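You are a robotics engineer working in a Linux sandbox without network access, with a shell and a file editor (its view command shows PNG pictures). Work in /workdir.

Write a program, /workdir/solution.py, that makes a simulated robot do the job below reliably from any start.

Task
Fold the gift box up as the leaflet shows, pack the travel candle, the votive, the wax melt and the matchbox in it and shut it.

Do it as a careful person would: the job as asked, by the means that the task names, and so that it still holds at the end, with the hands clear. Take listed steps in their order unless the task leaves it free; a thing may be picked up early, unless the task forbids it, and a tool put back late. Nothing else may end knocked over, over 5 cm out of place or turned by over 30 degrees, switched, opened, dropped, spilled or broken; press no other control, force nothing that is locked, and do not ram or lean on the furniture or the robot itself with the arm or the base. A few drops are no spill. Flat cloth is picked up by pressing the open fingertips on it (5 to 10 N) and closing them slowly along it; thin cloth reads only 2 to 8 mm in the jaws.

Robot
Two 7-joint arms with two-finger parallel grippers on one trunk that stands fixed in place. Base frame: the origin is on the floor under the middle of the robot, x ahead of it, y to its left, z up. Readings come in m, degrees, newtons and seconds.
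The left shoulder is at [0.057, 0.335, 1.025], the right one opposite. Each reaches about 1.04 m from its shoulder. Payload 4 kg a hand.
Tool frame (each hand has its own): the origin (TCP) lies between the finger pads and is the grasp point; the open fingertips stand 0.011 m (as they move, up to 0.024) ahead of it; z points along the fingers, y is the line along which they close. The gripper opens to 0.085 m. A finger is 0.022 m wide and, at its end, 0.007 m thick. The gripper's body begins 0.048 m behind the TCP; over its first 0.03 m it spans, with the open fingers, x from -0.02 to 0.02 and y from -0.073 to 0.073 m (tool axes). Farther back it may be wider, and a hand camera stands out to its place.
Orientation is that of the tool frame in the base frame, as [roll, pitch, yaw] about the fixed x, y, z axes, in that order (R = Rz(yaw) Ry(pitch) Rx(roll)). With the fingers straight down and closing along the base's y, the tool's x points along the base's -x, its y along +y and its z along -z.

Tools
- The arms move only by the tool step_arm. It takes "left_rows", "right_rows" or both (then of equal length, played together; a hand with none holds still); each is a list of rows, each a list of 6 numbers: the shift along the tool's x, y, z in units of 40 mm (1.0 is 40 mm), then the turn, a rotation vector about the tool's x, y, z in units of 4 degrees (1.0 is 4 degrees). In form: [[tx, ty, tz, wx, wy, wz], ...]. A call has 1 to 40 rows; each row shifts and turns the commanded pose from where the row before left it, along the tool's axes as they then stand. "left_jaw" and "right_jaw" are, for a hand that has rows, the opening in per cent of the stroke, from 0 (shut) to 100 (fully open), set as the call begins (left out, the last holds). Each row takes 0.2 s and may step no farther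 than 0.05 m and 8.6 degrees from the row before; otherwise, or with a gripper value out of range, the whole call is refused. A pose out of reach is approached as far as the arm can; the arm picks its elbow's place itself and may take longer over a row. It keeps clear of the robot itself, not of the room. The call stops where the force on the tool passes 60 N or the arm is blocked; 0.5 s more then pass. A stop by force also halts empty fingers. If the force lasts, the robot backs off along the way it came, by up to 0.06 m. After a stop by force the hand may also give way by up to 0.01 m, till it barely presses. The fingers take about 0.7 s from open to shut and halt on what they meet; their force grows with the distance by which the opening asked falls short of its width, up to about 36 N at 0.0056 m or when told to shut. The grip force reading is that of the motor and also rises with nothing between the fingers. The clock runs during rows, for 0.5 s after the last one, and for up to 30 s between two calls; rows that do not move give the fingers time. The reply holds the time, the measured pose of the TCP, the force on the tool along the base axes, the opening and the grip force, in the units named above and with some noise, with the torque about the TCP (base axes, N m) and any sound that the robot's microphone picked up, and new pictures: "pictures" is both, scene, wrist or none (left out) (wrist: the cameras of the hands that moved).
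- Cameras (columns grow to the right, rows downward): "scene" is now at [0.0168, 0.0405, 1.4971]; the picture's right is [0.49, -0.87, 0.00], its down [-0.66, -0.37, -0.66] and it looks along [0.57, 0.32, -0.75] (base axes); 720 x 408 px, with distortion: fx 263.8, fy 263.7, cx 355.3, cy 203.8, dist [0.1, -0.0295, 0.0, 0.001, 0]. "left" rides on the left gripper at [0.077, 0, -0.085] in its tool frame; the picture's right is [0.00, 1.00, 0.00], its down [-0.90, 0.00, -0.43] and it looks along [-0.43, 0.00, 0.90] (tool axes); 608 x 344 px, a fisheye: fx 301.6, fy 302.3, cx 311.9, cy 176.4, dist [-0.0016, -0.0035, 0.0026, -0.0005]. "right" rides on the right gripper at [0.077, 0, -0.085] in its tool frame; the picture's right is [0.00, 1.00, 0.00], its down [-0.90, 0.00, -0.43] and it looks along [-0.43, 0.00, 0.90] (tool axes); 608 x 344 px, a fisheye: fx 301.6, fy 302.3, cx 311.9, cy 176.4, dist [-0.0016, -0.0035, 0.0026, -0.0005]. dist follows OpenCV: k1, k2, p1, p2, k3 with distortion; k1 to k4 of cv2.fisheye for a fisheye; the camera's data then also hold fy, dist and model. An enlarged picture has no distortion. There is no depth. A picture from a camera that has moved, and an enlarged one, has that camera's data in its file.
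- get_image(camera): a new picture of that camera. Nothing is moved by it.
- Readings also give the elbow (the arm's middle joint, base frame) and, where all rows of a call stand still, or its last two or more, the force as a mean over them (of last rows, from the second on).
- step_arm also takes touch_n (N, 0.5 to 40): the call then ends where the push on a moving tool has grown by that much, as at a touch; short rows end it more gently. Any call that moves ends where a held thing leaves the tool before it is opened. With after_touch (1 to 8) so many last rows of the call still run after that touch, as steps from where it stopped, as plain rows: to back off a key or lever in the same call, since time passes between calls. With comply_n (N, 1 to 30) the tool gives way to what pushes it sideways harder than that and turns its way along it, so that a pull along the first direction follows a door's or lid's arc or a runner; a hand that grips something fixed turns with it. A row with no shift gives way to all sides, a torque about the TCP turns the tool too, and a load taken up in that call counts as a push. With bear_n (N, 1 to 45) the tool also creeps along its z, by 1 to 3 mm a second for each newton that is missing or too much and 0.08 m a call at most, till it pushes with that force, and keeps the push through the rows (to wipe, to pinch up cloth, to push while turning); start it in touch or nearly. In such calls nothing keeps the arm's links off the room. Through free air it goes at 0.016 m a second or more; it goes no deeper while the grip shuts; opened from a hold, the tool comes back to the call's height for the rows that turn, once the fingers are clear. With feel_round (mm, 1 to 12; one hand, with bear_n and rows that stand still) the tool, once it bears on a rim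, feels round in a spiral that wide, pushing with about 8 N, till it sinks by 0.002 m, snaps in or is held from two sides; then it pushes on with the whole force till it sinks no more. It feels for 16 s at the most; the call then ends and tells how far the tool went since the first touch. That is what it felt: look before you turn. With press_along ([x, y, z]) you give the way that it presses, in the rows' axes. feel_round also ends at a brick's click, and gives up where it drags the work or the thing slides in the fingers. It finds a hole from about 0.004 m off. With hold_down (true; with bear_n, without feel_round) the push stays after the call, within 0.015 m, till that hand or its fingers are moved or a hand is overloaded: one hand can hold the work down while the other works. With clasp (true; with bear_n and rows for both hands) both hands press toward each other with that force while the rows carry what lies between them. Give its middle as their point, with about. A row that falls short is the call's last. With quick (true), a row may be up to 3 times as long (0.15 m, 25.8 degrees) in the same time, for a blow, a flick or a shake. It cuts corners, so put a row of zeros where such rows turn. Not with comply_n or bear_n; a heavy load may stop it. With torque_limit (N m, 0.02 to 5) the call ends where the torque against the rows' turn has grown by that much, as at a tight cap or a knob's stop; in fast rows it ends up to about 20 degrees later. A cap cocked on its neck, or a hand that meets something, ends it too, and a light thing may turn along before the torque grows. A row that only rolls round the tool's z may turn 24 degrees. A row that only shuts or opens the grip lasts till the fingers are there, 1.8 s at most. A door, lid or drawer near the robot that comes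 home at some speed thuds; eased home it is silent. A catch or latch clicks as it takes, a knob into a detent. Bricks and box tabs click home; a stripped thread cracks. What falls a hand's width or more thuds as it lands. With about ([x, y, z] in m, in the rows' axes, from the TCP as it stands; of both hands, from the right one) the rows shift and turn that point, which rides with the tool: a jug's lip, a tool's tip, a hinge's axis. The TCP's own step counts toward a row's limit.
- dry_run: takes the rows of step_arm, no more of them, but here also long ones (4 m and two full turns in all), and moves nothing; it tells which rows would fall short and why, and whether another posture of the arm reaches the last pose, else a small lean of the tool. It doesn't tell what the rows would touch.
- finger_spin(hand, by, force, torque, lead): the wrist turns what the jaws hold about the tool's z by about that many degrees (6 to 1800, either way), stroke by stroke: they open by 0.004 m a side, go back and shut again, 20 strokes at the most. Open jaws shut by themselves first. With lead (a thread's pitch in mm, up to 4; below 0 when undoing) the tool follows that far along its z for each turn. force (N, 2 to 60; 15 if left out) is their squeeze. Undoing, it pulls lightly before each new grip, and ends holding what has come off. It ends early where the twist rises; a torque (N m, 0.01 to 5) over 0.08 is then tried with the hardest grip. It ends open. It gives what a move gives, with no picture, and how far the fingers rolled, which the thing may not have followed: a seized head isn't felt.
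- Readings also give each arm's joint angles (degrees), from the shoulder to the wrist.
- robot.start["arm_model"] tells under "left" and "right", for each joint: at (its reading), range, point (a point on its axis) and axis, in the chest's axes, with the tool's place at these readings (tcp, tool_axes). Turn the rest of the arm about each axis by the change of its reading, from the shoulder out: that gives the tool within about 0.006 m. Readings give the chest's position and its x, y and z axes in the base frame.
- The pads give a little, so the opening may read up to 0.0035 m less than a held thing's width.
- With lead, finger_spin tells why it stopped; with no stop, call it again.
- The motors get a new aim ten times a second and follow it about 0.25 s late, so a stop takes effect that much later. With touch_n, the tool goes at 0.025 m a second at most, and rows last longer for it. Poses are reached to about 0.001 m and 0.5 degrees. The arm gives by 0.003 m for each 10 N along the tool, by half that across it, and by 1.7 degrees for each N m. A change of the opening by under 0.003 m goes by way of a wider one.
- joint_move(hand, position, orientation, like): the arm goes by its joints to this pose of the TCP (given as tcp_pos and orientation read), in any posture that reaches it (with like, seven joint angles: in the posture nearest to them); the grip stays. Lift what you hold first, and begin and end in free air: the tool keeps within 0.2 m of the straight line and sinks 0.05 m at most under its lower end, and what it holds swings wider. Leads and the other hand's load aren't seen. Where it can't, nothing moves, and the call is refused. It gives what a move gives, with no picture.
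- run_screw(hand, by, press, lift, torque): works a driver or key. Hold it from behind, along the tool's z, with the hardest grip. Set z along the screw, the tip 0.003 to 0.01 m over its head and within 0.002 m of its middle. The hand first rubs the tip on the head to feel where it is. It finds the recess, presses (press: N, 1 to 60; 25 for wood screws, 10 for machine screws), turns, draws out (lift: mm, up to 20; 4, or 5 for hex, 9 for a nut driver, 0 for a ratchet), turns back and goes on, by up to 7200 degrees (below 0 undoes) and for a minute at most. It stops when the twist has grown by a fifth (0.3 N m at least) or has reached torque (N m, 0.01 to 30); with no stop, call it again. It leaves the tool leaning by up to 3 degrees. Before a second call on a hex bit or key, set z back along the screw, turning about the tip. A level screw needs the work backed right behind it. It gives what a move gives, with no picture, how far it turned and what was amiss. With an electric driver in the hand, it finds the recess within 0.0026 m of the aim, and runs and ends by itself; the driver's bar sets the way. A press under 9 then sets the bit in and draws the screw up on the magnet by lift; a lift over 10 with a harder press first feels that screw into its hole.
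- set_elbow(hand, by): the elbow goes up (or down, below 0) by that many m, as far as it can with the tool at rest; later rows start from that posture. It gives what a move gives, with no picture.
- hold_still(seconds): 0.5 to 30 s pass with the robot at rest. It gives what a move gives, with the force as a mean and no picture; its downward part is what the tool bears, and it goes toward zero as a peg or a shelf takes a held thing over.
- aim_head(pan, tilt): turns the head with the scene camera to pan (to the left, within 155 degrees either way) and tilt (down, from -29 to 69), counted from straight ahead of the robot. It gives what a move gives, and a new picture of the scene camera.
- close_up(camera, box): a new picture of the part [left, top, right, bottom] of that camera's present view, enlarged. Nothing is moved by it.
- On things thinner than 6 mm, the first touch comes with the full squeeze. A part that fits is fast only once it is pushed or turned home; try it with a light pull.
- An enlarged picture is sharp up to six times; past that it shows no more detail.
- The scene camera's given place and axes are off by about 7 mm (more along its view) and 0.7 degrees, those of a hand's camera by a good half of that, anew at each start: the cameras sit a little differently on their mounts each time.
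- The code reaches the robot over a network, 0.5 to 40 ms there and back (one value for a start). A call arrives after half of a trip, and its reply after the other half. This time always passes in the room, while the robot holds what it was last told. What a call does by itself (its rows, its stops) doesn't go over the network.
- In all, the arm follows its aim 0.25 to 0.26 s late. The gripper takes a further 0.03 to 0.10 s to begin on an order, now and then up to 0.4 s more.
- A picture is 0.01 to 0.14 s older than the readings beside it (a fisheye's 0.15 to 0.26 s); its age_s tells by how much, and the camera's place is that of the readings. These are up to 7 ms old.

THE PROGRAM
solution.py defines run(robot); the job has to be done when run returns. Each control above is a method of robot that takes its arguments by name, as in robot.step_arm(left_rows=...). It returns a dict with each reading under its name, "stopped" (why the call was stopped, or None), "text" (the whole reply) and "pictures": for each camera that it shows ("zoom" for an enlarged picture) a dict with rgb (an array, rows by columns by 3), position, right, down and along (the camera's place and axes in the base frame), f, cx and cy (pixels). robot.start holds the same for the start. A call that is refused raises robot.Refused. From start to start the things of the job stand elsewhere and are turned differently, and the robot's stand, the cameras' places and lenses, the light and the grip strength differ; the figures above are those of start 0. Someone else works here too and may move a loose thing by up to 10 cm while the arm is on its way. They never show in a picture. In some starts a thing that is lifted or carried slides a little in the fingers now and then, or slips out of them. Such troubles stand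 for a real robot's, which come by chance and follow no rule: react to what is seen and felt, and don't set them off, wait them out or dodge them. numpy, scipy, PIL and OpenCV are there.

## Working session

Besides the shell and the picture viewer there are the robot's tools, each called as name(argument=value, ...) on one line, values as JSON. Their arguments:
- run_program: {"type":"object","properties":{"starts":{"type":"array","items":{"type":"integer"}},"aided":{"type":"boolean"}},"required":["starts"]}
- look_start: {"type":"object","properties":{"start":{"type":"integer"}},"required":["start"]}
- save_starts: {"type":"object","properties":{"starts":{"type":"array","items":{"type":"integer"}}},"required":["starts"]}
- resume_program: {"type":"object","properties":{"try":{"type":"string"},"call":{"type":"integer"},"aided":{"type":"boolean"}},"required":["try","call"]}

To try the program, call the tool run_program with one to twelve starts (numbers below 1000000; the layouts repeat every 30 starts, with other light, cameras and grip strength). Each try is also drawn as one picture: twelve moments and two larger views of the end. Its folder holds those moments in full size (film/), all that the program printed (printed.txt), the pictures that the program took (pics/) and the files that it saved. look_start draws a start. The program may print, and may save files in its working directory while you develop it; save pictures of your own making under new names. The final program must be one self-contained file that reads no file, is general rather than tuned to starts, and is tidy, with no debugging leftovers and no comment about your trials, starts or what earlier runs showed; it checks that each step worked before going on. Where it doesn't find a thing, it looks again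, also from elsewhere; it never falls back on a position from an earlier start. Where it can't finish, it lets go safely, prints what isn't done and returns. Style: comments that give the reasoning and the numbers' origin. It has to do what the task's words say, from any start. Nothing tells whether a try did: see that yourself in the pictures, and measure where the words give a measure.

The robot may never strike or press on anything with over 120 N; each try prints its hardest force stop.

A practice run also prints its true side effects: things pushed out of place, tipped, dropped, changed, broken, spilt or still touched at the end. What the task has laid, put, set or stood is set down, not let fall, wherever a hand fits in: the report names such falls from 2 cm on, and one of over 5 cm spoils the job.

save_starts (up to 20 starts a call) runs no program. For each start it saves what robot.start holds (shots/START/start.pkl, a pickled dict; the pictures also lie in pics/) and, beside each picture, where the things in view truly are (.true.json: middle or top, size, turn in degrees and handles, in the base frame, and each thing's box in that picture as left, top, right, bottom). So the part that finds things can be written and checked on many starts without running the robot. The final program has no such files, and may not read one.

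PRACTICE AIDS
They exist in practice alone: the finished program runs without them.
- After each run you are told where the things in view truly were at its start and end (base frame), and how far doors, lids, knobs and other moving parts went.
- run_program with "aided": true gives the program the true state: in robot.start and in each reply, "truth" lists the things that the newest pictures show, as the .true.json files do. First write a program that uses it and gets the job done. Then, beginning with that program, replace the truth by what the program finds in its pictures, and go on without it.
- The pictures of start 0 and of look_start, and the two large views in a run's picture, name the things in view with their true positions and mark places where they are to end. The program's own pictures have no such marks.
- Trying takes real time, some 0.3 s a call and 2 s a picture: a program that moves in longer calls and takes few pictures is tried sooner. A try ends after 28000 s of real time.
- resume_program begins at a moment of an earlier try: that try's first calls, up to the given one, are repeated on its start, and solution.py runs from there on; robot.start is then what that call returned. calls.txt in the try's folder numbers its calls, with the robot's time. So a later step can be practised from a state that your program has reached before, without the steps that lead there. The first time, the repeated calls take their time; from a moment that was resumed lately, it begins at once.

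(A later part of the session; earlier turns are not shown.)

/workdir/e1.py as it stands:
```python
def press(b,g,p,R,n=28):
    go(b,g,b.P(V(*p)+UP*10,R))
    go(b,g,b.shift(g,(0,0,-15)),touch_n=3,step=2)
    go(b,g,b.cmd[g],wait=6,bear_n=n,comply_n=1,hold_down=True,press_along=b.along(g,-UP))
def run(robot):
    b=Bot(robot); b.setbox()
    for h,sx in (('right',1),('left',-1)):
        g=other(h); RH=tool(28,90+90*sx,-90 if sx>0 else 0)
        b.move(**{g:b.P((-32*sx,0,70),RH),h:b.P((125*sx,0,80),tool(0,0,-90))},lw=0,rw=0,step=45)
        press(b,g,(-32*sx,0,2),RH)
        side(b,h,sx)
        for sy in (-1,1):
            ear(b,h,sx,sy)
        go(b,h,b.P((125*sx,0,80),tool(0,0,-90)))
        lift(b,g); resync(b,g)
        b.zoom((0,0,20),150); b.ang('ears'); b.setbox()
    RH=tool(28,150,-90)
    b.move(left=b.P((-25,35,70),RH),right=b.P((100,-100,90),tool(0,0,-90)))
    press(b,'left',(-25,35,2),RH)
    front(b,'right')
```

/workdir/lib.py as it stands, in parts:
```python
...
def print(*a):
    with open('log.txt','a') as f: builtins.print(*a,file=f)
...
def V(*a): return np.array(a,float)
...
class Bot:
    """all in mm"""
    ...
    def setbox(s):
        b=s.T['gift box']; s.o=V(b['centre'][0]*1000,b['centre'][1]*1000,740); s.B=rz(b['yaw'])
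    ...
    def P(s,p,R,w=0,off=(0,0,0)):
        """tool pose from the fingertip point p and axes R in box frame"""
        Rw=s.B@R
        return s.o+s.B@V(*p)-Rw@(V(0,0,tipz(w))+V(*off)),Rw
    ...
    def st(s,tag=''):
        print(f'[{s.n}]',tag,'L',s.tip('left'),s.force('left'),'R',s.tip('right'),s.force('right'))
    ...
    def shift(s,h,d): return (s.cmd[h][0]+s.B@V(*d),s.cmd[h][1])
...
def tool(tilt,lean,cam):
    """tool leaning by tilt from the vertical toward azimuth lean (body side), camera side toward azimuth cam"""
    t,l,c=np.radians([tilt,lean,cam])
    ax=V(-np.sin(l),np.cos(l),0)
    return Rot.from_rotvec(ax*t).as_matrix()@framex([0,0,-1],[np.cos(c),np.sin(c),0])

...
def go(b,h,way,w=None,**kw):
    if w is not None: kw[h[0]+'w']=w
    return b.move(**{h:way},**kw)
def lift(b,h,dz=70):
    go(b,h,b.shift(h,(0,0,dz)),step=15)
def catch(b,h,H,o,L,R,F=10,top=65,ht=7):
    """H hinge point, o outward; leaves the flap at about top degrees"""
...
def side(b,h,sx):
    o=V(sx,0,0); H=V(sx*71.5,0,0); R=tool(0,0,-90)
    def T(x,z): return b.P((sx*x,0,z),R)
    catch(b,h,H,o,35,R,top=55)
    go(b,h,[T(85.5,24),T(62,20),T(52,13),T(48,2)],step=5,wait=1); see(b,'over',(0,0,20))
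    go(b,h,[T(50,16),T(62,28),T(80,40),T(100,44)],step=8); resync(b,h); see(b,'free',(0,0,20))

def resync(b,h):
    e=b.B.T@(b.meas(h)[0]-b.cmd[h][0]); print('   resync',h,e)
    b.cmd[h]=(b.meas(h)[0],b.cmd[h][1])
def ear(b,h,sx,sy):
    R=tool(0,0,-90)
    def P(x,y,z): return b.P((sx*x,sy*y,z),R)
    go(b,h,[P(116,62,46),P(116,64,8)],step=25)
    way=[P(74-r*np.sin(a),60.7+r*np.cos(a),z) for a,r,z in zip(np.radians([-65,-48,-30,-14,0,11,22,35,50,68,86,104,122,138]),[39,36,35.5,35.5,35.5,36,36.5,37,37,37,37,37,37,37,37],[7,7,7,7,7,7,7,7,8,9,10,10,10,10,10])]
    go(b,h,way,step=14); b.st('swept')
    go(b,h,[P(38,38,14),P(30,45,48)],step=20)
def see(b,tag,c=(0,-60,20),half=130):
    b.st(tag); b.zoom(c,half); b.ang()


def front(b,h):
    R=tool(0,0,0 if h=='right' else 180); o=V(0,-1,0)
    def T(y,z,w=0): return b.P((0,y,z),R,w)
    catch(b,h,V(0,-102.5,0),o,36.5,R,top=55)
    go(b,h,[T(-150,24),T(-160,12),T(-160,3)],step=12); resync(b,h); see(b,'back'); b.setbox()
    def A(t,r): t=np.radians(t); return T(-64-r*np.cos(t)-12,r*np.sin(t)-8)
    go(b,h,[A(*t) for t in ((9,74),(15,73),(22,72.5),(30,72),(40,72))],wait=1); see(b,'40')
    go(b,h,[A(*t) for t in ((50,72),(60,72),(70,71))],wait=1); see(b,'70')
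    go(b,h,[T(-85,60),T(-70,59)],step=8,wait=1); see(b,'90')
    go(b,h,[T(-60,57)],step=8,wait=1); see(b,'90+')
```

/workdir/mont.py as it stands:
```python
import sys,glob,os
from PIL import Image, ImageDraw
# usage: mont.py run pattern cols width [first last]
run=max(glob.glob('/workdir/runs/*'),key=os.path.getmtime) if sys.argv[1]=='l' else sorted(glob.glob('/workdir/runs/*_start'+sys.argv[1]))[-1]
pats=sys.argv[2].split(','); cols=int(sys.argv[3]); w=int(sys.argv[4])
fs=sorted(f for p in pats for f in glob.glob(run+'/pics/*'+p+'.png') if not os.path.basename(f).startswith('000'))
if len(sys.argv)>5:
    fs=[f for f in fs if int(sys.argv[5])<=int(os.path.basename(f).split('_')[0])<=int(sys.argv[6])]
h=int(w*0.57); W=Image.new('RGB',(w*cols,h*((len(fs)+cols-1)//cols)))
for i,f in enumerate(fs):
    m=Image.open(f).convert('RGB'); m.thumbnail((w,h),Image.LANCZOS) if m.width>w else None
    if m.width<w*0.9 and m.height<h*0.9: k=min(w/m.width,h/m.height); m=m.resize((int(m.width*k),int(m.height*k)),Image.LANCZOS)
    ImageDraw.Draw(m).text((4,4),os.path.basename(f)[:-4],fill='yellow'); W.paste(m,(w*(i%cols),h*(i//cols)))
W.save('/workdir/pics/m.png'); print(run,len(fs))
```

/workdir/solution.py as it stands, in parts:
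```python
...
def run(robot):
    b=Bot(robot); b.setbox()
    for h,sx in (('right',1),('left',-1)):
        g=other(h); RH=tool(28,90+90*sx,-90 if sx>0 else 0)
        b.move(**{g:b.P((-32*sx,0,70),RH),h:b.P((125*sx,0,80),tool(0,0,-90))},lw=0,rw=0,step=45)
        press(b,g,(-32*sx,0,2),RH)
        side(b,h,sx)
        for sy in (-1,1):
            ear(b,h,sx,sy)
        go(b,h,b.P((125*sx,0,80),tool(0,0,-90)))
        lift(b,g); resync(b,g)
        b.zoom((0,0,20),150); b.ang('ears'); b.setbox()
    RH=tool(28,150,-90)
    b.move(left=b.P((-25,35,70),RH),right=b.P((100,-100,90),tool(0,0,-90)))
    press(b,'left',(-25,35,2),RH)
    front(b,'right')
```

run_program(starts=[1], aided=true)

```text
start 1: the program ran to its end; ended at 106 s after 63 calls; force stops 0; side effects: gift is still touched; picture: runs/020_start1/film.png
truly, at the start (base frame, m): gift box middle [0.456, -0.012, 0.741], turned -96.0 degrees; travel candle middle [0.413, 0.299, 0.753], turned 32.0 degrees; gift box inside top [0.457, -0.013, 0.743], turned -96.0 degrees; votive middle [0.376, -0.165, 0.754], turned -50.0 degrees; wax melt middle [0.503, 0.171, 0.749], turned 31.0 degrees; matchbox middle [0.425, -0.25, 0.748], turned -29.0 degrees; gift box left side middle [0.466, 0.076, 0.741], turned to 0.0 degrees (shut 90.0, open 0.0); gift box left front ear middle [0.384, 0.085, 0.741], turned to 0.0 degrees (shut 90.0, open 0.0); gift box right side middle [0.446, -0.101, 0.741], turned to 0.0 degrees (shut 90.0, open 0.0); gift box left back ear middle [0.546, 0.067, 0.741], turned to 0.0 degrees (shut 90.0, open 0.0); gift box right front ear middle [0.364, -0.091, 0.741], turned to 0.0 degrees (shut 90.0, open 0.0); gift box right back ear middle [0.526,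 -0.11, 0.741], turned to 0.0 degrees (shut 90.0, open 0.0); gift box front wall middle [0.374, -0.003, 0.741], turned to -0.0 degrees (shut 90.0, open 0.0); gift box wall top middle [0.354, -0.001, 0.741], turned to 0.0 degrees (shut 90.0, open 0.0); gift box inner wall middle [0.333, 0.001, 0.741], turned to 0.0 degrees (shut 90.0, open 0.0); gift box back wall middle [0.537, -0.021, 0.741], turned to -0.0 degrees (shut 90.0, open 0.0)
truly, at the end (base frame, m): gift box middle [0.457, -0.012, 0.741], turned -96.0 degrees; travel candle middle [0.413, 0.299, 0.753], turned 32.0 degrees; gift box inside top [0.459, -0.012, 0.743], turned -96.0 degrees; votive middle [0.376, -0.165, 0.754], turned -50.0 degrees; wax melt middle [0.503, 0.171, 0.749], turned 31.0 degrees; matchbox middle [0.425, -0.25, 0.748], turned -29.0 degrees; gift box left back ear middle [0.527, 0.038, 0.764], turned to 81.7 degrees (shut 90.0, open 0.0); gift box left side middle [0.466, 0.064, 0.758], turned to 72.1 degrees (shut 90.0, open 0.0); gift box back wall middle [0.539, -0.021, 0.741], turned to 0.3 degrees (shut 90.0, open 0.0); gift box right front ear middle [0.388, -0.061, 0.764], turned to 81.3 degrees (shut 90.0, open 0.0); gift box left front ear middle [0.4, 0.051, 0.764], turned to 80.8 degrees (shut 90.0, open 0.0); gift box front wall middle [0.376, -0.003, 0.742], turned to 1.2 degrees (shut 90.0, open 0.0); gift box wall top middle [0.355, -0.001, 0.743], turned to 16.1 degrees (shut 90.0, open 0.0); gift box inner wall middle [0.336, 0.001, 0.75], turned to 1.2 degrees (shut 90.0, open 0.0); gift box right back ear middle [0.515, -0.076, 0.764], turned to 79.8 degrees (shut 90.0, open 0.0); gift box right side middle [0.449, -0.088, 0.758], turned to 73.7 degrees (shut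 90.0, open 0.0)
truly, parts that move: gift box left side turns from 90 (shut) to 0 (open) degrees: 0 at the start, 0 to 152.5 on the way, 72.1 at the end; gift box left front ear turns from 90 (shut) to 0 (open) degrees: 0 at the start, -46.3 to 160.1 on the way, 80.8 at the end; gift box right side turns from 90 (shut) to 0 (open) degrees: 0 at the start, 0 to 154.3 on the way, 73.7 at the end; gift box left back ear turns from 90 (shut) to 0 (open) degrees: 0 at the start, -46.2 to 161.2 on the way, 81.7 at the end; gift box right front ear turns from 90 (shut) to 0 (open) degrees: 0 at the start, -53.2 to 160.7 on the way, 81.3 at the end; gift box right back ear turns from 90 (shut) to 0 (open) degrees: 0 at the start, -53.1 to 159.4 on the way, 79.8 at the end; gift box front wall turns from 90 (shut) to 0 (open) degrees: -0 at the start, -0.1 to 1.2 on the way, 1.2 at the end; gift box wall top turns from 90 (shut) to 0 (open) degrees: 0 at the start, 0 to 38.7 on the way, 16.1 at the end
```

```bash
cd /workdir && ./L | cut -c1-200; python3 mont.py l zoom 3 480
```

```text
/workdir/runs/020_start1
[8] push L [-31.5  -0.1   3.1] [-0.4 -1.2 28.7] R [111.9  -0.7  -0.4] [7.6 0.1 2.2]
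[9] up L [-32.    0.    3.1] [-1.5 -2.  29. ] R [94.5 -0.5 29.1] [ 9.6 -2.   6.8]
[10] over L [-32.3   0.2   3. ] [-1.5 -1.4 29.1] R [50.9  0.  12.8] [15.5 -3.6 20.6]
[11]  BW=0 FW=0 IW=-0 LBE=0 LFE=0 LS=0 RBE=-53 RFE=-53 RS=154 WT=-0 | box [0. 0. 1.] yaw -96.0 tilt 0
   resync right [-5.9 -0.6  0.2]
[12] free L [-32.3   0.1   3.1] [-2.3 -1.4 29.7] R [93.9 -0.6 44.2] [ 0.2 -0.1 -0.3]
[13]  BW=0 FW=0 IW=-0 LBE=0 LFE=0 LS=0 RBE=-36 RFE=-36 RS=81 WT=-0 | box [0. 0. 1.] yaw -96.0 tilt 0
[15] swept L [-32.3   0.3   3.1] [-1.6 -1.5 29.1] R [ 47.9 -33.3   9.8] [-1.8  0.4 -0.5]
[18] swept L [-32.2   0.3   3.1] [-1.4 -0.7 28.1] R [49.2 33.  10.6] [-0.9  1.1  0.8]
   resync left [ -3.7  -4.7 -13.9]
[22] ears BW=0 FW=0 IW=-0 LBE=0 LFE=0 LS=0 RBE=80 RFE=81 RS=74 WT=-0 | box [-0.9 -1.1  2. ] yaw -96.0 tilt 0
[30] push L [-112.     1.    -0.3] [-8.3 -0.3  4.1] R [31.7 -0.1  7.3] [ 1.4 -1.  28. ]
[31] up L [-95.6   1.1  28.6] [-8.7 -0.8  4.9] R [32.  -0.   7.2] [ 2.5 -0.  28.2]
[32] over L [-51.    2.2  13.5] [-17.7  -6.   23.6] R [32.3  0.2  7.3] [ 1.9 -0.3 27.7]
[33]  BW=0 FW=0 IW=-0 LBE=-46 LFE=-46 LS=152 RBE=80 RFE=81 RS=74 WT=-0 | box [0.9 1.1 1. ] yaw -96.0 tilt 0
   resync left [ 6.2  1.8 -0.7]
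[34] free L [-93.5   1.6  43.3] [-0.5 -0.3  0.2] R [32.3  0.2  7.3] [ 2.4 -1.1 29.1]
[35]  BW=0 FW=0 IW=-0 LBE=-35 LFE=-35 LS=81 RBE=80 RFE=81 RS=74 WT=-0 | box [0.9 1.1 1. ] yaw -96.0 tilt 0
[37] swept L [-48.8 -33.6  11.3] [ 0.5  0.1 -0.4] R [32.3  0.2  7.3] [ 2.9 -1.1 28.1]
[40] swept L [-49.8  31.1  11.4] [ 0.  -0.1 -0.5] R [32.2  0.3  7.3] [ 2.4 -0.6 28.3]
   resync right [  3.1  -1.4 -15.5]
[44] ears BW=0 FW=0 IW=-0 LBE=82 LFE=81 LS=72 RBE=80 RFE=81 RS=74 WT=-0 | box [1.  0.1 1. ] yaw -96.0 tilt 0
[52] push L [-24.2  35.1   4.9] [-0.5 -0.8 27.1] R [  -0.7 -143.3   -0.3] [-0.2 -6.8  3.4]
[53] up L [-24.1  36.7   4.9] [ 0.7  1.1 26.7] R [  -0.2 -126.7   30.1] [ 1.7 -8.7  5.7]
   resync right [ 0.5  4.5 -0.8]
[54] back L [-24.1  36.7   4.9] [ 0.3  1.  26.1] R [   0.4 -155.6    2.2] [ 0.2 -0.3 -0.1]
[55]  BW=0 FW=1 IW=0 LBE=82 LFE=81 LS=72 RBE=80 RFE=81 RS=74 WT=15 | box [-0.2  2.   1. ] yaw -96.0 tilt 0
[56] 40 L [-23.9  34.7   4.9] [ 0.4  0.8 26.7] R [  -0.8 -130.2   38.7] [ 0.2 -1.   0.3]
[57]  BW=0 FW=1 IW=1 LBE=82 LFE=81 LS=72 RBE=80 RFE=81 RS=74 WT=16 | box [0. 0. 1.] yaw -96.0 tilt 0
[58] 70 L [-23.9  34.7   4.9] [ 0.3  0.3 26.8] R [  -0.3 -100.    58. ] [-0.2 -0.4  0.5]
[59]  BW=0 FW=1 IW=1 LBE=82 LFE=81 LS=72 RBE=80 RFE=81 RS=74 WT=16 | box [0. 0. 1.] yaw -96.0 tilt 0
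[60] 90 L [-23.9  34.7   4.9] [-1.2  0.4 25.8] R [ -0.2 -70.1  59.2] [ 0.2 -0.1 -0.1]
[61]  BW=0 FW=1 IW=1 LBE=82 LFE=81 LS=72 RBE=80 RFE=81 RS=74 WT=16 | box [0. 0. 1.] yaw -96.0 tilt 0
[62] 90+ L [-23.9  34.7   4.9] [ 1.   0.8 26.3] R [  0.2 -59.3  56.9] [ 0.1 -0.1  0.1]
[63]  BW=0 FW=1 IW=1 LBE=82 LFE=81 LS=72 RBE=80 RFE=81 RS=74 WT=16 | box [0. 0. 1.] yaw -96.0 tilt 0
/workdir/runs/020_start1 11
```

```bash
cd /workdir && python3 - <<'E'
s=open('lib.py').read()
s=s[:s.index('def front(b,h):')]
s+='''
def front(b,h):
    R=tool(0,0,0 if h=='right' else 180); o=V(0,-1,0)
    def T(y,z,w=0): return b.P((0,y,z),R,w)
    catch(b,h,V(0,-102,0),o,37,R,top=70)
    go(b,h,[T(-140,32),T(-158,20),T(-158,4)],step=12); resync(b,h); see(b,'back'); b.setbox()
    go(b,h,[T(-146,4),T(-139,9),T(-130,18),T(-118,25),T(-105,28)],step=8,wait=1); see(b,'mid')
    go(b,h,[T(-90,28),T(-75,26)],step=8,wait=1); see(b,'90')
    go(b,h,[T(-73,38),T(-66,46),T(-58,48)],step=6,wait=1); see(b,'up')
    go(b,h,[T(-54,44),T(-53,38)],step=4,wait=1); see(b,'flat')
    w=30
    go(b,h,[T(-53,37,w)],w=w,step=4,wait=2); see(b,'open')
    go(b,h,[T(-53,30,w)],step=3,wait=1); see(b,'30')
    go(b,h,[T(-53,19,w)],step=3,wait=1); see(b,'19')
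    go(b,h,[T(-60.7,12,10)],w=0,step=3,wait=3); print(b.r[h+'_gripper_width']); see(b,'pinch')
    go(b,h,b.shift(h,(0,0,-4)),step=1,wait=2); see(b,'push down')
    go(b,h,b.cmd[h],w=30,wait=2)
    lift(b,h); go(b,h,b.shift(h,(120,0,0))); see(b,'free')
'''
open('lib.py','w').write(s)
s=open('e1.py').read()
open('full.py','w').write(s)
a=s.index("    for h,sx in"); e=s.index("    RH=tool(28,150,-90)")
open('e1.py','w').write(s[:a]+s[e:])
E
cat lib.py e1.py > solution.py
```

```text
(no output)
```

resume_program(try="020_start1", call=44, aided=true)

```text
start 1: the program ran to its end; ended at 121 s after 34 calls; force stops 0; side effects: gift is still touched; picture: runs/021_start1/film.png
truly, at the start (base frame, m): gift box middle [0.456, -0.012, 0.741], turned -96.0 degrees; travel candle middle [0.413, 0.299, 0.753], turned 32.0 degrees; gift box inside top [0.457, -0.013, 0.743], turned -96.0 degrees; votive middle [0.376, -0.165, 0.754], turned -50.0 degrees; wax melt middle [0.503, 0.171, 0.749], turned 31.0 degrees; matchbox middle [0.425, -0.25, 0.748], turned -29.0 degrees; gift box left side middle [0.466, 0.076, 0.741], turned to 0.0 degrees (shut 90.0, open 0.0); gift box left front ear middle [0.384, 0.085, 0.741], turned to 0.0 degrees (shut 90.0, open 0.0); gift box right side middle [0.446, -0.101, 0.741], turned to 0.0 degrees (shut 90.0, open 0.0); gift box left back ear middle [0.546, 0.067, 0.741], turned to 0.0 degrees (shut 90.0, open 0.0); gift box right front ear middle [0.364, -0.091, 0.741], turned to 0.0 degrees (shut 90.0, open 0.0); gift box right back ear middle [0.526, -0.11, 0.741], turned to 0.0 degrees (shut 90.0, open 0.0); gift box front wall middle [0.374, -0.003, 0.741], turned to -0.0 degrees (shut 90.0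, open 0.0); gift box wall top middle [0.354, -0.001, 0.741], turned to 0.0 degrees (shut 90.0, open 0.0); gift box inner wall middle [0.333, 0.001, 0.741], turned to 0.0 degrees (shut 90.0, open 0.0); gift box back wall middle [0.537, -0.021, 0.741], turned to -0.0 degrees (shut 90.0, open 0.0)
truly, at the end (base frame, m): gift box middle [0.457, -0.012, 0.741], turned -96.0 degrees; travel candle middle [0.413, 0.299, 0.753], turned 32.0 degrees; gift box inside top [0.459, -0.012, 0.743], turned -96.0 degrees; votive middle [0.376, -0.165, 0.754], turned -50.0 degrees; wax melt middle [0.503, 0.171, 0.749], turned 31.0 degrees; matchbox middle [0.425, -0.25, 0.748], turned -29.0 degrees; gift box left back ear middle [0.527, 0.038, 0.764], turned to 81.7 degrees (shut 90.0, open 0.0); gift box left side middle [0.466, 0.064, 0.758], turned to 72.4 degrees (shut 90.0, open 0.0); gift box back wall middle [0.538, -0.021, 0.741], turned to 0.3 degrees (shut 90.0, open 0.0); gift box right back ear middle [0.515, -0.076, 0.763], turned to 79.8 degrees (shut 90.0, open 0.0); gift box right front ear middle [0.387, -0.061, 0.764], turned to 81.3 degrees (shut 90.0, open 0.0); gift box left front ear middle [0.4, 0.051, 0.764], turned to 80.8 degrees (shut 90.0, open 0.0); gift box right side middle [0.449, -0.088, 0.758], turned to 73.8 degrees (shut 90.0, open 0.0); gift box lid middle [0.614, -0.03, 0.742], turned to -0.1 degrees (shut 90.0, open 0.0); gift box front wall middle [0.376, -0.003, 0.742], turned to 0.7 degrees (shut 90.0, open 0.0); gift box left lid wing middle [0.626, 0.049, 0.742], turned to -0.0 degrees (shut 90.0, open 0.0)
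truly, parts that move: gift box left side turns from 90 (shut) to 0 (open) degrees: 0 at the start, 0 to 152.5 on the way, 72.4 at the end; gift box left front ear turns from 90 (shut) to 0 (open) degrees: 0 at the start, -46.3 to 160.1 on the way, 80.8 at the end; gift box right side turns from 90 (shut) to 0 (open) degrees: 0 at the start, 0 to 154.3 on the way, 73.8 at the end; gift box left back ear turns from 90 (shut) to 0 (open) degrees: 0 at the start, -46.2 to 161.2 on the way, 81.7 at the end; gift box right front ear turns from 90 (shut) to 0 (open) degrees: 0 at the start, -53.2 to 160.7 on the way, 81.3 at the end; gift box right back ear turns from 90 (shut) to 0 (open) degrees: 0 at the start, -53.1 to 159.4 on the way, 79.8 at the end; gift box front wall turns from 90 (shut) to 0 (open) degrees: -0 at the start, -0.2 to 10.8 on the way, 0.7 at the end; gift box wall top turns from 90 (shut) to 0 (open) degrees: 0 at the start, 0 to 133 on the way, 67.5 at the end
```

```bash
cd /workdir && ./L | cut -c1-200; python3 mont.py l zoom 3 480 58 200
```

```text
/workdir/runs/021_start1
[9] push L [-24.   34.4   4.7] [-0.7 -1.1 27.4] R [  -0.8 -143.4   -0.2] [-0.1 -6.9  3.1]
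[10] up L [-23.9  35.4   4.9] [ 0.7  1.4 25.8] R [  -0.7 -116.3   36.6] [ 2.5 -4.7  6.5]
   resync right [ 0.   4.5 -0.9]
[11] back L [-24.   35.5   4.9] [ 0.4  0.9 27.2] R [  -0.  -153.6    3.1] [ 0.6 -0.  -0.7]
[12]  BW=0 FW=-0 IW=0 LBE=82 LFE=81 LS=72 RBE=80 RFE=81 RS=74 WT=25 | box [-0.2  2.   1. ] yaw -96.0 tilt 0
[13] mid L [-23.8  33.6   4.9] [-0.2  0.8 27. ] R [  -1.4 -104.5   28.3] [ 0.3 -2.5  0.8]
[14]  BW=0 FW=11 IW=11 LBE=82 LFE=81 LS=72 RBE=80 RFE=81 RS=74 WT=84 | box [0. 0. 1.] yaw -96.0 tilt 0
[15] 90 L [-23.7  33.7   4.9] [-0.9  2.1 27.9] R [ -1.6 -74.5  26. ] [-0.1 -2.5  1.8]
[16]  BW=0 FW=7 IW=8 LBE=82 LFE=90 LS=72 RBE=80 RFE=90 RS=74 WT=133 | box [0. 0. 1.] yaw -96.0 tilt 0
[17] up L [-23.7  33.7   4.9] [ 0.   0.6 26.7] R [ -1.1 -57.5  49.2] [-0.1  0.6  0.8]
[18]  BW=0 FW=1 IW=1 LBE=82 LFE=81 LS=72 RBE=80 RFE=81 RS=74 WT=68 | box [0. 0. 1.] yaw -96.0 tilt 0
[19] flat L [-23.7  33.7   4.9] [-0.5  0.8 26.5] R [ -0.6 -52.4  37.8] [ 0.1 -0.9 -0.4]
[20]  BW=0 FW=1 IW=1 LBE=82 LFE=81 LS=72 RBE=80 RFE=81 RS=74 WT=68 | box [0. 0. 1.] yaw -96.0 tilt 0
[21] open L [-23.7  33.7   4.9] [-0.1  0.6 26.6] R [ -0.6 -51.9  37.4] [ 0.1 -0.2 -0.1]
[22]  BW=0 FW=1 IW=1 LBE=82 LFE=81 LS=72 RBE=80 RFE=81 RS=74 WT=68 | box [0. 0. 1.] yaw -96.0 tilt 0
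[23] 30 L [-23.7  33.7   4.9] [-0.7  0.7 26.5] R [ -0.6 -52.   30.6] [ 0.2 -0.4  0.9]
[24]  BW=0 FW=1 IW=1 LBE=82 LFE=81 LS=72 RBE=80 RFE=81 RS=74 WT=68 | box [0. 0. 1.] yaw -96.0 tilt 0
[25] 19 L [-23.7  33.6   4.9] [-0.9  0.3 27.4] R [ -0.8 -52.   19.1] [ 0.  -0.1 -0.7]
[26]  BW=0 FW=1 IW=1 LBE=82 LFE=81 LS=72 RBE=80 RFE=81 RS=74 WT=68 | box [0. 0. 1.] yaw -96.0 tilt 0
0.0002
[27] pinch L [-23.6  33.6   4.9] [-0.7  0.9 26.8] R [ -0.8 -59.1  12.7] [0.4 0.1 0. ]
[28]  BW=0 FW=1 IW=1 LBE=82 LFE=81 LS=72 RBE=80 RFE=81 RS=74 WT=68 | box [0. 0. 1.] yaw -96.0 tilt 0
[29] push down L [-23.7  33.6   4.9] [-0.4  1.  26.5] R [ -0.7 -60.2   8.6] [-0.1  0.1  0.1]
[30]  BW=0 FW=1 IW=1 LBE=82 LFE=81 LS=72 RBE=80 RFE=81 RS=74 WT=68 | box [0. 0. 1.] yaw -96.0 tilt 0
[33] free L [-23.6  33.6   4.9] [ 0.1  1.6 27. ] R [119.  -59.4  79.1] [-0.8 -0.2  0.2]
[34]  BW=0 FW=1 LBE=82 LFE=81 LLW=-0 LS=72 L=-0 RBE=80 RFE=81 RS=74 | box [0. 0. 1.] yaw -96.0 tilt 0
/workdir/runs/021_start1 11
```

```bash
cd /workdir && python3 - <<'E'
s=open('lib.py').read()
a=s.index("    go(b,h,[T(-146,4)"); e=s.index("    w=30\n")
s=s[:a]+'''    go(b,h,[T(-147,4),T(-140,15),T(-129,31),T(-114,44),T(-99,52)],step=10,wait=1); see(b,'45')
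    go(b,h,[T(-84,56),T(-68,57)],step=8,wait=1); see(b,'75')
    go(b,h,[T(-52,54)],step=8,wait=1); see(b,'90')
    go(b,h,[T(-47,49),T(-44,44)],step=6,wait=1); see(b,'over')
    go(b,h,[T(-44,38)],step=4,wait=1); see(b,'flat')
'''+s[e:]
open('lib.py','w').write(s)
E
cat lib.py e1.py > solution.py
```

```text
(no output)
```

resume_program(try="020_start1", call=44, aided=true)

```text
start 1: the program ran to its end; ended at 123 s after 36 calls; force stops 0; side effects: gift is still touched; gift left side is still touched; picture: runs/022_start1/film.png
truly, at the start (base frame, m): gift box middle [0.456, -0.012, 0.741], turned -96.0 degrees; travel candle middle [0.413, 0.299, 0.753], turned 32.0 degrees; gift box inside top [0.457, -0.013, 0.743], turned -96.0 degrees; votive middle [0.376, -0.165, 0.754], turned -50.0 degrees; wax melt middle [0.503, 0.171, 0.749], turned 31.0 degrees; matchbox middle [0.425, -0.25, 0.748], turned -29.0 degrees; gift box left side middle [0.466, 0.076, 0.741], turned to 0.0 degrees (shut 90.0, open 0.0); gift box left front ear middle [0.384, 0.085, 0.741], turned to 0.0 degrees (shut 90.0, open 0.0); gift box right side middle [0.446, -0.101, 0.741], turned to 0.0 degrees (shut 90.0, open 0.0); gift box left back ear middle [0.546, 0.067, 0.741], turned to 0.0 degrees (shut 90.0, open 0.0); gift box right front ear middle [0.364, -0.091, 0.741], turned to 0.0 degrees (shut 90.0, open 0.0); gift box right back ear middle [0.526, -0.11, 0.741], turned to 0.0 degrees (shut 90.0, open 0.0); gift box front wall middle [0.374, -0.003, 0.741], turned to -0.0 degrees (shut 90.0, open 0.0); gift box wall top middle [0.354, -0.001, 0.741], turned to 0.0 degrees (shut 90.0, open 0.0); gift box inner wall middle [0.333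, 0.001, 0.741], turned to 0.0 degrees (shut 90.0, open 0.0); gift box back wall middle [0.537, -0.021, 0.741], turned to -0.0 degrees (shut 90.0, open 0.0)
truly, at the end (base frame, m): gift box middle [0.457, -0.012, 0.741], turned -96.0 degrees; travel candle middle [0.413, 0.299, 0.753], turned 32.0 degrees; gift box inside top [0.459, -0.012, 0.743], turned -96.0 degrees; votive middle [0.376, -0.165, 0.754], turned -50.0 degrees; wax melt middle [0.503, 0.171, 0.749], turned 31.0 degrees; matchbox middle [0.425, -0.25, 0.748], turned -29.0 degrees; gift box left back ear middle [0.527, 0.038, 0.764], turned to 81.7 degrees (shut 90.0, open 0.0); gift box left side middle [0.465, 0.064, 0.758], turned to 73.6 degrees (shut 90.0, open 0.0); gift box back wall middle [0.538, -0.021, 0.742], turned to 0.7 degrees (shut 90.0, open 0.0); gift box right back ear middle [0.515, -0.074, 0.762], turned to 79.8 degrees (shut 90.0, open 0.0); gift box right front ear middle [0.388, -0.059, 0.763], turned to 81.3 degrees (shut 90.0, open 0.0); gift box left front ear middle [0.4, 0.051, 0.764], turned to 80.8 degrees (shut 90.0, open 0.0); gift box right side middle [0.449, -0.086, 0.759], turned to 79.1 degrees (shut 90.0, open 0.0); gift box front wall middle [0.382, -0.004, 0.755], turned to 51.6 degrees (shut 90.0, open 0.0); gift box inner wall middle [0.383, -0.004, 0.787], turned to 59.2 degrees (shut 90.0, open 0.0); gift box lid middle [0.614, -0.029, 0.742], turned to -0.1 degrees (shut 90.0, open 0.0)
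truly, parts that move: gift box left side turns from 90 (shut) to 0 (open) degrees: 0 at the start, 0 to 78 on the way, 73.6 at the end; gift box left front ear turns from 90 (shut) to 0 (open) degrees: 0 at the start, 0 to 107.7 on the way, 80.8 at the end; gift box right side turns from 90 (shut) to 0 (open) degrees: 0 at the start, 0 to 79.1 on the way, 79.1 at the end; gift box left back ear turns from 90 (shut) to 0 (open) degrees: 0 at the start, 0 to 81.7 on the way, 81.7 at the end; gift box right front ear turns from 90 (shut) to 0 (open) degrees: 0 at the start, 0 to 107.5 on the way, 81.3 at the end; gift box right back ear turns from 90 (shut) to 0 (open) degrees: 0 at the start, 0 to 79.9 on the way, 79.8 at the end; gift box front wall turns from 90 (shut) to 0 (open) degrees: -0 at the start, -0.2 to 94.6 on the way, 51.6 at the end; gift box wall top turns from 90 (shut) to 0 (open) degrees: 0 at the start, 0 to 55.7 on the way, 26.1 at the end
```

```bash
cd /workdir && ./L | cut -c1-200; python3 mont.py l zoom 3 480 58 200
```

```text
/workdir/runs/022_start1
[9] push L [-24.   34.3   4.7] [-0.9 -1.  27.4] R [  -0.3 -143.4   -0.2] [ 1.1 -7.3  3.5]
[10] up L [-24.1  35.5   4.9] [-0.9  0.8 27.1] R [  -0.5 -117.    36.5] [ 2.6 -5.8  6.4]
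   resync right [-0.2  4.5 -1.1]
[11] back L [-24.1  35.5   4.9] [-0.4 -0.  27.1] R [  -0.2 -153.5    2.9] [-0.6 -0.2  0.7]
[12]  BW=0 FW=-0 IW=1 LBE=82 LFE=81 LS=72 RBE=80 RFE=81 RS=74 WT=24 | box [-0.2  2.   1. ] yaw -96.0 tilt 0
[13] 45 L [-23.9  33.6   4.9] [-1.   0.7 26.8] R [ -1.  -98.2  51.9] [ 0.5 -1.2  0. ]
[14]  BW=0 FW=40 IW=10 LBE=82 LFE=81 LS=72 RBE=80 RFE=81 RS=74 WT=51 | box [0. 0. 1.] yaw -96.0 tilt 0
[15] 75 L [-23.9  33.6   4.9] [-0.4  0.8 27.9] R [ -1.2 -68.6  57. ] [ 1.4 -2.2  2.2]
[16]  BW=0 FW=69 IW=9 LBE=82 LFE=81 LS=72 RBE=80 RFE=82 RS=74 WT=48 | box [0. 0. 1.] yaw -96.0 tilt 0
[17] 90 L [-23.9  33.6   4.9] [-0.1  0.9 27.4] R [ -0.7 -51.8  55.2] [ 0.1 -0.6  2.6]
[18]  BW=0 FW=88 IW=8 LBE=82 LFE=95 LS=72 RBE=80 RFE=94 RS=74 WT=43 | box [0. 0. 1.] yaw -96.0 tilt 0
[19] over L [-23.9  33.6   4.9] [-1.2  0.8 26.4] R [ -0.4 -42.6  48.4] [0. 0. 8.]
[20]  BW=0 FW=95 IW=15 LBE=82 LFE=108 LS=74 RBE=80 RFE=108 RS=74 WT=47 | box [0. 0. 1.] yaw -96.0 tilt 0
[21] flat L [-23.9  33.6   4.9] [-0.1  0.9 27.5] R [ -0.6 -41.6  43.8] [ 1.5  2.5 10.8]
[22]  BW=0 FW=94 IW=35 LBE=82 LFE=106 LS=74 RBE=80 RFE=106 RS=74 WT=43 | box [0. 0. 1.] yaw -96.0 tilt 0
[23] open L [-23.8  33.5   4.9] [-0.2  0.7 26.8] R [ -1.3 -51.2  41.4] [-0.1  1.5  8.4]
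[24]  BW=0 FW=93 IW=42 LBE=82 LFE=104 LS=74 RBE=80 RFE=103 RS=74 WT=43 | box [0. 0. 1.] yaw -96.0 tilt 0
[25] 30 L [-23.9  33.5   4.9] [-0.   1.4 27. ] R [ -1.  -49.   36.6] [-0.8  3.8 12. ]
[26]  BW=0 FW=92 IW=57 LBE=82 LFE=100 LS=74 RBE=80 RFE=100 RS=74 WT=38 | box [0. 0. 1.] yaw -96.0 tilt 0
[27] 19 L [-23.9  33.5   4.9] [-0.4  1.7 26.2] R [ -1.1 -50.2  30.2] [ 2.6  1.2 20.5]
[28]  BW=0 FW=90 IW=88 LBE=82 LFE=93 LS=74 RBE=80 RFE=93 RS=74 WT=24 | box [0. 0. 1.] yaw -96.0 tilt 0
0.0298
[29] pinch L [-23.9  33.4   4.9] [-0.3  0.9 27.1] R [ -1.2 -53.4  30.2] [ 4.2  6.8 33.8]
[30]  BW=0 FW=89 IW=102 LBE=82 LFE=89 LS=76 RBE=80 RFE=89 RS=76 WT=21 | box [0. 0. 1.] yaw -96.0 tilt 0
[31] push down L [-23.7  33.3   4.9] [ 0.3  1.2 26.7] R [ -1.2 -55.6  29.9] [ 6.7  1.5 42.6]
[32]  BW=0 FW=89 IW=106 LBE=82 LFE=89 LS=78 RBE=80 RFE=90 RS=78 WT=26 | box [0. 0. 1.] yaw -96.0 tilt 0
[35] free L [-23.6  33.5   4.9] [ 1.3  0.2 26.9] R [119.7 -60.6  79.2] [-0.2  0.1  1.2]
[36]  BW=1 FW=52 IW=59 LBE=82 LFE=81 LS=74 L=-0 RBE=80 RFE=81 RS=79 | box [0. 0. 1.] yaw -96.0 tilt 0
/workdir/runs/022_start1 12
```

```bash
cd /workdir && head -8 runs/020_start1/calls.txt; cat > e1.py <<'E'
def run(robot):
    b=Bot(robot); b.setbox(); h='right'; sx=1
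    o=V(sx,0,0); H=V(sx*71.5,0,0); R=tool(0,0,-90)
    def T(x,z): return b.P((sx*x,0,z),R)
    catch(b,h,H,o,35,R,top=55)
    go(b,h,[T(85.5,24),T(62,20),T(53,13),T(50,5)],step=5,wait=1); see(b,'over',(0,0,20))
    for z in (0,-5,-10,-15):
        go(b,h,[T(50,z)],step=3,wait=2); see(b,'over',(0,0,20))
    go(b,h,[T(50,10),T(62,28),T(80,40),T(100,44)],step=8); resync(b,h); see(b,'free',(0,0,20))
E
cat lib.py e1.py > solution.py
```

```text
1 1.9 s step_arm
2 2.8 s step_arm
3 4.6 s step_arm
4 6.5 s step_arm
5 8.0 s step_arm
6 9.4 s step_arm
7 11.1 s step_arm
8 13.0 s step_arm
```

resume_program(try="020_start1", call=4, aided=true)

```text
start 1: the program ran to its end; ended at 28 s after 18 calls; force stops 0; side effects: gift is still touched; picture: runs/023_start1/film.png
truly, at the start (base frame, m): gift box middle [0.456, -0.012, 0.741], turned -96.0 degrees; travel candle middle [0.413, 0.299, 0.753], turned 32.0 degrees; gift box inside top [0.457, -0.013, 0.743], turned -96.0 degrees; votive middle [0.376, -0.165, 0.754], turned -50.0 degrees; wax melt middle [0.503, 0.171, 0.749], turned 31.0 degrees; matchbox middle [0.425, -0.25, 0.748], turned -29.0 degrees; gift box left side middle [0.466, 0.076, 0.741], turned to 0.0 degrees (shut 90.0, open 0.0); gift box left front ear middle [0.384, 0.085, 0.741], turned to 0.0 degrees (shut 90.0, open 0.0); gift box right side middle [0.446, -0.101, 0.741], turned to 0.0 degrees (shut 90.0, open 0.0); gift box left back ear middle [0.546, 0.067, 0.741], turned to 0.0 degrees (shut 90.0, open 0.0); gift box right front ear middle [0.364, -0.091, 0.741], turned to 0.0 degrees (shut 90.0, open 0.0); gift box right back ear middle [0.526, -0.11, 0.741], turned to 0.0 degrees (shut 90.0, open 0.0);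 gift box front wall middle [0.374, -0.003, 0.741], turned to -0.0 degrees (shut 90.0, open 0.0); gift box wall top middle [0.354, -0.001, 0.741], turned to 0.0 degrees (shut 90.0, open 0.0); gift box inner wall middle [0.333, 0.001, 0.741], turned to 0.0 degrees (shut 90.0, open 0.0); gift box back wall middle [0.537, -0.021, 0.741], turned to -0.0 degrees (shut 90.0, open 0.0)
truly, at the end (base frame, m): gift box middle [0.456, -0.011, 0.741], turned -96.0 degrees; travel candle middle [0.413, 0.299, 0.753], turned 32.0 degrees; gift box inside top [0.458, -0.011, 0.743], turned -96.0 degrees; votive middle [0.376, -0.165, 0.754], turned -50.0 degrees; wax melt middle [0.503, 0.171, 0.749], turned 31.0 degrees; matchbox middle [0.425, -0.25, 0.748], turned -29.0 degrees; gift box left side middle [0.466, 0.077, 0.742], turned to 0.2 degrees (shut 90.0, open 0.0); gift box right side middle [0.449, -0.081, 0.759], turned to 94.1 degrees (shut 90.0, open 0.0); gift box right front ear middle [0.371, -0.087, 0.76], turned to -43.8 degrees (shut 90.0, open 0.0); gift box right back ear middle [0.522, -0.103, 0.76], turned to -43.9 degrees (shut 90.0, open 0.0); gift box front wall middle [0.375, -0.002, 0.742], turned to 0.0 degrees (shut 90.0, open 0.0); gift box left back ear middle [0.546, 0.068, 0.742], turned to 0.4 degrees (shut 90.0, open 0.0); gift box back wall middle [0.538, -0.02, 0.742], turned to 0.4 degrees (shut 90.0, open 0.0); gift box left front ear middle [0.385, 0.086, 0.742], turned to 0.0 degrees (shut 90.0, open 0.0); gift box wall top middle [0.354, 0.0, 0.742], turned to -0.0 degrees (shut 90.0, open 0.0); gift box inner wall middle [0.334, 0.002, 0.742], turned to -0.0 degrees (shut 90.0, open 0.0)
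truly, parts that move: gift box left side turns from 90 (shut) to 0 (open) degrees: 0 at the start, 0 to 0.2 on the way, 0.2 at the end; gift box left front ear turns from 90 (shut) to 0 (open) degrees: 0 at the start, 0 to 0 on the way, 0 at the end; gift box right side turns from 90 (shut) to 0 (open) degrees: 0 at the start, 0 to 162.1 on the way, 94.1 at the end; gift box left back ear turns from 90 (shut) to 0 (open) degrees: 0 at the start, 0 to 0.4 on the way, 0.4 at the end; gift box right front ear turns from 90 (shut) to 0 (open) degrees: 0 at the start, -78.9 to 0 on the way, -43.8 at the end; gift box right back ear turns from 90 (shut) to 0 (open) degrees: 0 at the start, -78.9 to 0.1 on the way, -43.9 at the end; gift box front wall turns from 90 (shut) to 0 (open) degrees: -0 at the start, -0 to -0 on the way, 0 at the end; gift box wall top turns from 90 (shut) to 0 (open) degrees: 0 at the start, 0 to 0 on the way, -0 at the end
```

```bash
cd /workdir && ./L | cut -c1-200; python3 mont.py l zoom 3 480
```

```text
/workdir/runs/023_start1
[5] push L [-32.6  -0.1   2.9] [-0.3 -1.1 28.7] R [111.   -0.1  -0.2] [ 7.1 -0.3  4. ]
[6] up L [-33.1  -0.    2.9] [-1.3 -1.3 28.8] R [94.5  0.1 28.5] [10.8 -1.1  7.5]
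[7] over L [-33.2  -0.    2.9] [-1.3 -0.4 28.2] R [51.1  0.7 14.2] [14.9 -4.7 22.9]
[8]  BW=0 FW=0 IW=-0 LBE=0 LFE=0 LS=0 RBE=-37 RFE=-37 RS=150 WT=-0 | box [-1.  -0.1  1. ] yaw -96.0 tilt 0
[9] over L [-33.3   0.1   2.9] [-2.  -0.7 28.2] R [48.6  0.5  9.9] [13.1 -4.  25.4]
[10]  BW=0 FW=0 IW=-0 LBE=0 LFE=0 LS=0 RBE=-79 RFE=-79 RS=161 WT=-0 | box [-1.  -0.1  1. ] yaw -96.0 tilt 0
[11] over L [-33.4   0.1   2.9] [-1.6 -0.5 28.3] R [48.4  0.6  9.6] [14.9 -5.3 34.2]
[12]  BW=0 FW=0 IW=-0 LBE=0 LFE=0 LS=0 RBE=-79 RFE=-79 RS=162 WT=-0 | box [-1.  -0.1  1. ] yaw -96.0 tilt 0
[13] over L [-33.5   0.1   2.9] [-1.4 -0.3 27.7] R [48.2  0.7  9.4] [16.5 -7.2 42.7]
[14]  BW=0 FW=0 IW=-0 LBE=0 LFE=0 LS=0 RBE=-79 RFE=-79 RS=162 WT=-0 | box [-2.  -0.2  1. ] yaw -96.0 tilt 0
[15] over L [-33.5   0.2   3. ] [-2.   0.1 27.7] R [48.   1.   9.2] [ 19.1 -11.3  53.2]
[16]  BW=0 FW=0 IW=-0 LBE=0 LFE=0 LS=0 RBE=-79 RFE=-79 RS=162 WT=-0 | box [-2.  -0.2  1. ] yaw -96.0 tilt 0
   resync right [-6.1 -1.1 -0. ]
[17] free L [-33.6   0.2   3. ] [-3.  -2.3 29.7] R [93.9 -1.1 44. ] [-1.3  0.7  0.5]
[18]  BW=0 FW=0 IW=-0 LBE=0 LFE=0 LS=0 RBE=-44 RFE=-44 RS=94 WT=-0 | box [-2.  -0.2  1. ] yaw -96.0 tilt 0
/workdir/runs/023_start1 6
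```

```bash
cd /workdir && python3 - <<'E'
s=open('lib.py').read()
s=s.replace("go(b,h,[T(85.5,24),T(62,20),T(52,13),T(48,2)],step=5,wait=1); see(b,'over',(0,0,20))","go(b,h,[T(85.5,24),T(62,20),T(53,13),T(50,-3)],step=5,wait=3); b.st('over')")
s=s.replace("[T(50,16),T(62,28),T(80,40),T(100,44)],step=8); resync(b,h); see(b,'free',(0,0,20))","[T(50,12),T(62,28),T(80,40),T(100,44)],step=10); resync(b,h)")
s=s.replace("[P(116,62,46),P(116,64,8)]","[P(115,56,46),P(115,58,8)]")
s=s.replace("[-65,-48,-30,","[-68,-48,-30,")
s=s.replace("def see(",'''def nudge(b,h,sx):
    R=tool(0,0,-90)
    def T(x,z): return b.P((sx*x,0,z),R)
    go(b,h,[T(105,48),T(100,15)],step=30)
    go(b,h,[T(86,15),T(92,15),T(100,15)],step=4)
def see(''')
a=s.index("    w=30\n")
s=s[:a]+'''    w=30
    go(b,h,[T(-53,37,w)],w=w,step=4,wait=2); see(b,'open')
    go(b,h,[T(-53,26,w)],step=3,wait=1); see(b,'26')
    go(b,h,[T(-53,15,w)],step=3,wait=1); see(b,'15')
    go(b,h,b.cmd[h],wait=10); see(b,'15 wait')
    go(b,h,[T(-60.7,10,10)],w=0,step=3,wait=3); print(b.r[h+'_gripper_width']); see(b,'pinch')
    go(b,h,b.cmd[h],wait=15); print(b.r[h+'_gripper_width']); see(b,'wait')
    go(b,h,b.cmd[h],w=30,wait=2)
    lift(b,h); go(b,h,b.shift(h,(120,0,0))); see(b,'free')
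'''
open('lib.py','w').write(s)
s=open('full.py').read()
s=s.replace("        go(b,h,b.P((125*sx,0,80),tool(0,0,-90)))\n","        nudge(b,h,sx)\n        go(b,h,b.P((125*sx,0,80),tool(0,0,-90)))\n")
s=s.replace("RH=tool(28,150,-90)","RH=tool(28,120,-150)").replace("(-25,35,","(-5,35,")
open('full.py','w').write(s)
E
cat lib.py full.py > solution.py
```

```text
(no output)
```

run_program(starts=[1], aided=true)

```text
start 1: the program ran to its end; ended at 138 s after 81 calls; force stops 0; side effects: none; picture: runs/024_start1/film.png
truly, at the start (base frame, m): gift box middle [0.456, -0.012, 0.741], turned -96.0 degrees; travel candle middle [0.413, 0.299, 0.753], turned 32.0 degrees; gift box inside top [0.457, -0.013, 0.743], turned -96.0 degrees; votive middle [0.376, -0.165, 0.754], turned -50.0 degrees; wax melt middle [0.503, 0.171, 0.749], turned 31.0 degrees; matchbox middle [0.425, -0.25, 0.748], turned -29.0 degrees; gift box left side middle [0.466, 0.076, 0.741], turned to 0.0 degrees (shut 90.0, open 0.0); gift box left front ear middle [0.384, 0.085, 0.741], turned to 0.0 degrees (shut 90.0, open 0.0); gift box right side middle [0.446, -0.101, 0.741], turned to 0.0 degrees (shut 90.0, open 0.0); gift box left back ear middle [0.546, 0.067, 0.741], turned to 0.0 degrees (shut 90.0, open 0.0); gift box right front ear middle [0.364, -0.091, 0.741], turned to 0.0 degrees (shut 90.0, open 0.0); gift box right back ear middle [0.526, -0.11, 0.741], turned to 0.0 degrees (shut 90.0, open 0.0); gift box front wall middle [0.374, -0.003, 0.741], turned to -0.0 degrees (shut 90.0, open 0.0); gift box wall top middle [0.354, -0.001, 0.741], turned to 0.0 degrees (shut 90.0, open 0.0); gift box inner wall middle [0.333, 0.001, 0.741],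 turned to 0.0 degrees (shut 90.0, open 0.0); gift box back wall middle [0.537, -0.021, 0.741], turned to -0.0 degrees (shut 90.0, open 0.0)
truly, at the end (base frame, m): gift box middle [0.472, -0.014, 0.742], turned -96.0 degrees; travel candle middle [0.413, 0.299, 0.753], turned 32.0 degrees; gift box inside top [0.474, -0.014, 0.743], turned -96.0 degrees; votive middle [0.376, -0.165, 0.754], turned -50.0 degrees; wax melt middle [0.503, 0.171, 0.749], turned 31.0 degrees; matchbox middle [0.425, -0.25, 0.748], turned -29.0 degrees; gift box left back ear middle [0.54, 0.032, 0.76], turned to 84.6 degrees (shut 90.0, open 0.0); gift box left side middle [0.48, 0.059, 0.759], turned to 84.9 degrees (shut 90.0, open 0.0); gift box back wall middle [0.554, -0.022, 0.742], turned to 0.0 degrees (shut 90.0, open 0.0); gift box right back ear middle [0.53, -0.073, 0.76], turned to 80.8 degrees (shut 90.0, open 0.0); gift box right side middle [0.465, -0.086, 0.759], turned to 85.4 degrees (shut 90.0, open 0.0); gift box left front ear middle [0.414, 0.045, 0.761], turned to 81.3 degrees (shut 90.0, open 0.0); gift box right front ear middle [0.404, -0.058, 0.76], turned to 82.2 degrees (shut 90.0, open 0.0); gift box front wall middle [0.391, -0.005, 0.742], turned to -0.0 degrees (shut 90.0, open 0.0); gift box wall top middle [0.37, -0.003, 0.742], turned to -0.0 degrees (shut 90.0, open 0.0); gift box lid middle [0.63, -0.03, 0.742], turned to -0.0 degrees (shut 90.0, open 0.0)
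truly, parts that move: gift box left side turns from 90 (shut) to 0 (open) degrees: 0 at the start, 0 to 161.1 on the way, 84.9 at the end; gift box left front ear turns from 90 (shut) to 0 (open) degrees: 0 at the start, -78.9 to 160.8 on the way, 81.3 at the end; gift box right side turns from 90 (shut) to 0 (open) degrees: 0 at the start, 0 to 161.3 on the way, 85.4 at the end; gift box left back ear turns from 90 (shut) to 0 (open) degrees: 0 at the start, -78.9 to 160.4 on the way, 84.6 at the end; gift box right front ear turns from 90 (shut) to 0 (open) degrees: 0 at the start, -78.9 to 160.9 on the way, 82.2 at the end; gift box right back ear turns from 90 (shut) to 0 (open) degrees: 0 at the start, -78.9 to 160.9 on the way, 80.8 at the end; gift box front wall turns from 90 (shut) to 0 (open) degrees: -0 at the start, -0 to -0 on the way, -0 at the end; gift box wall top turns from 90 (shut) to 0 (open) degrees: 0 at the start, 0 to 0 on the way, -0 at the end
```

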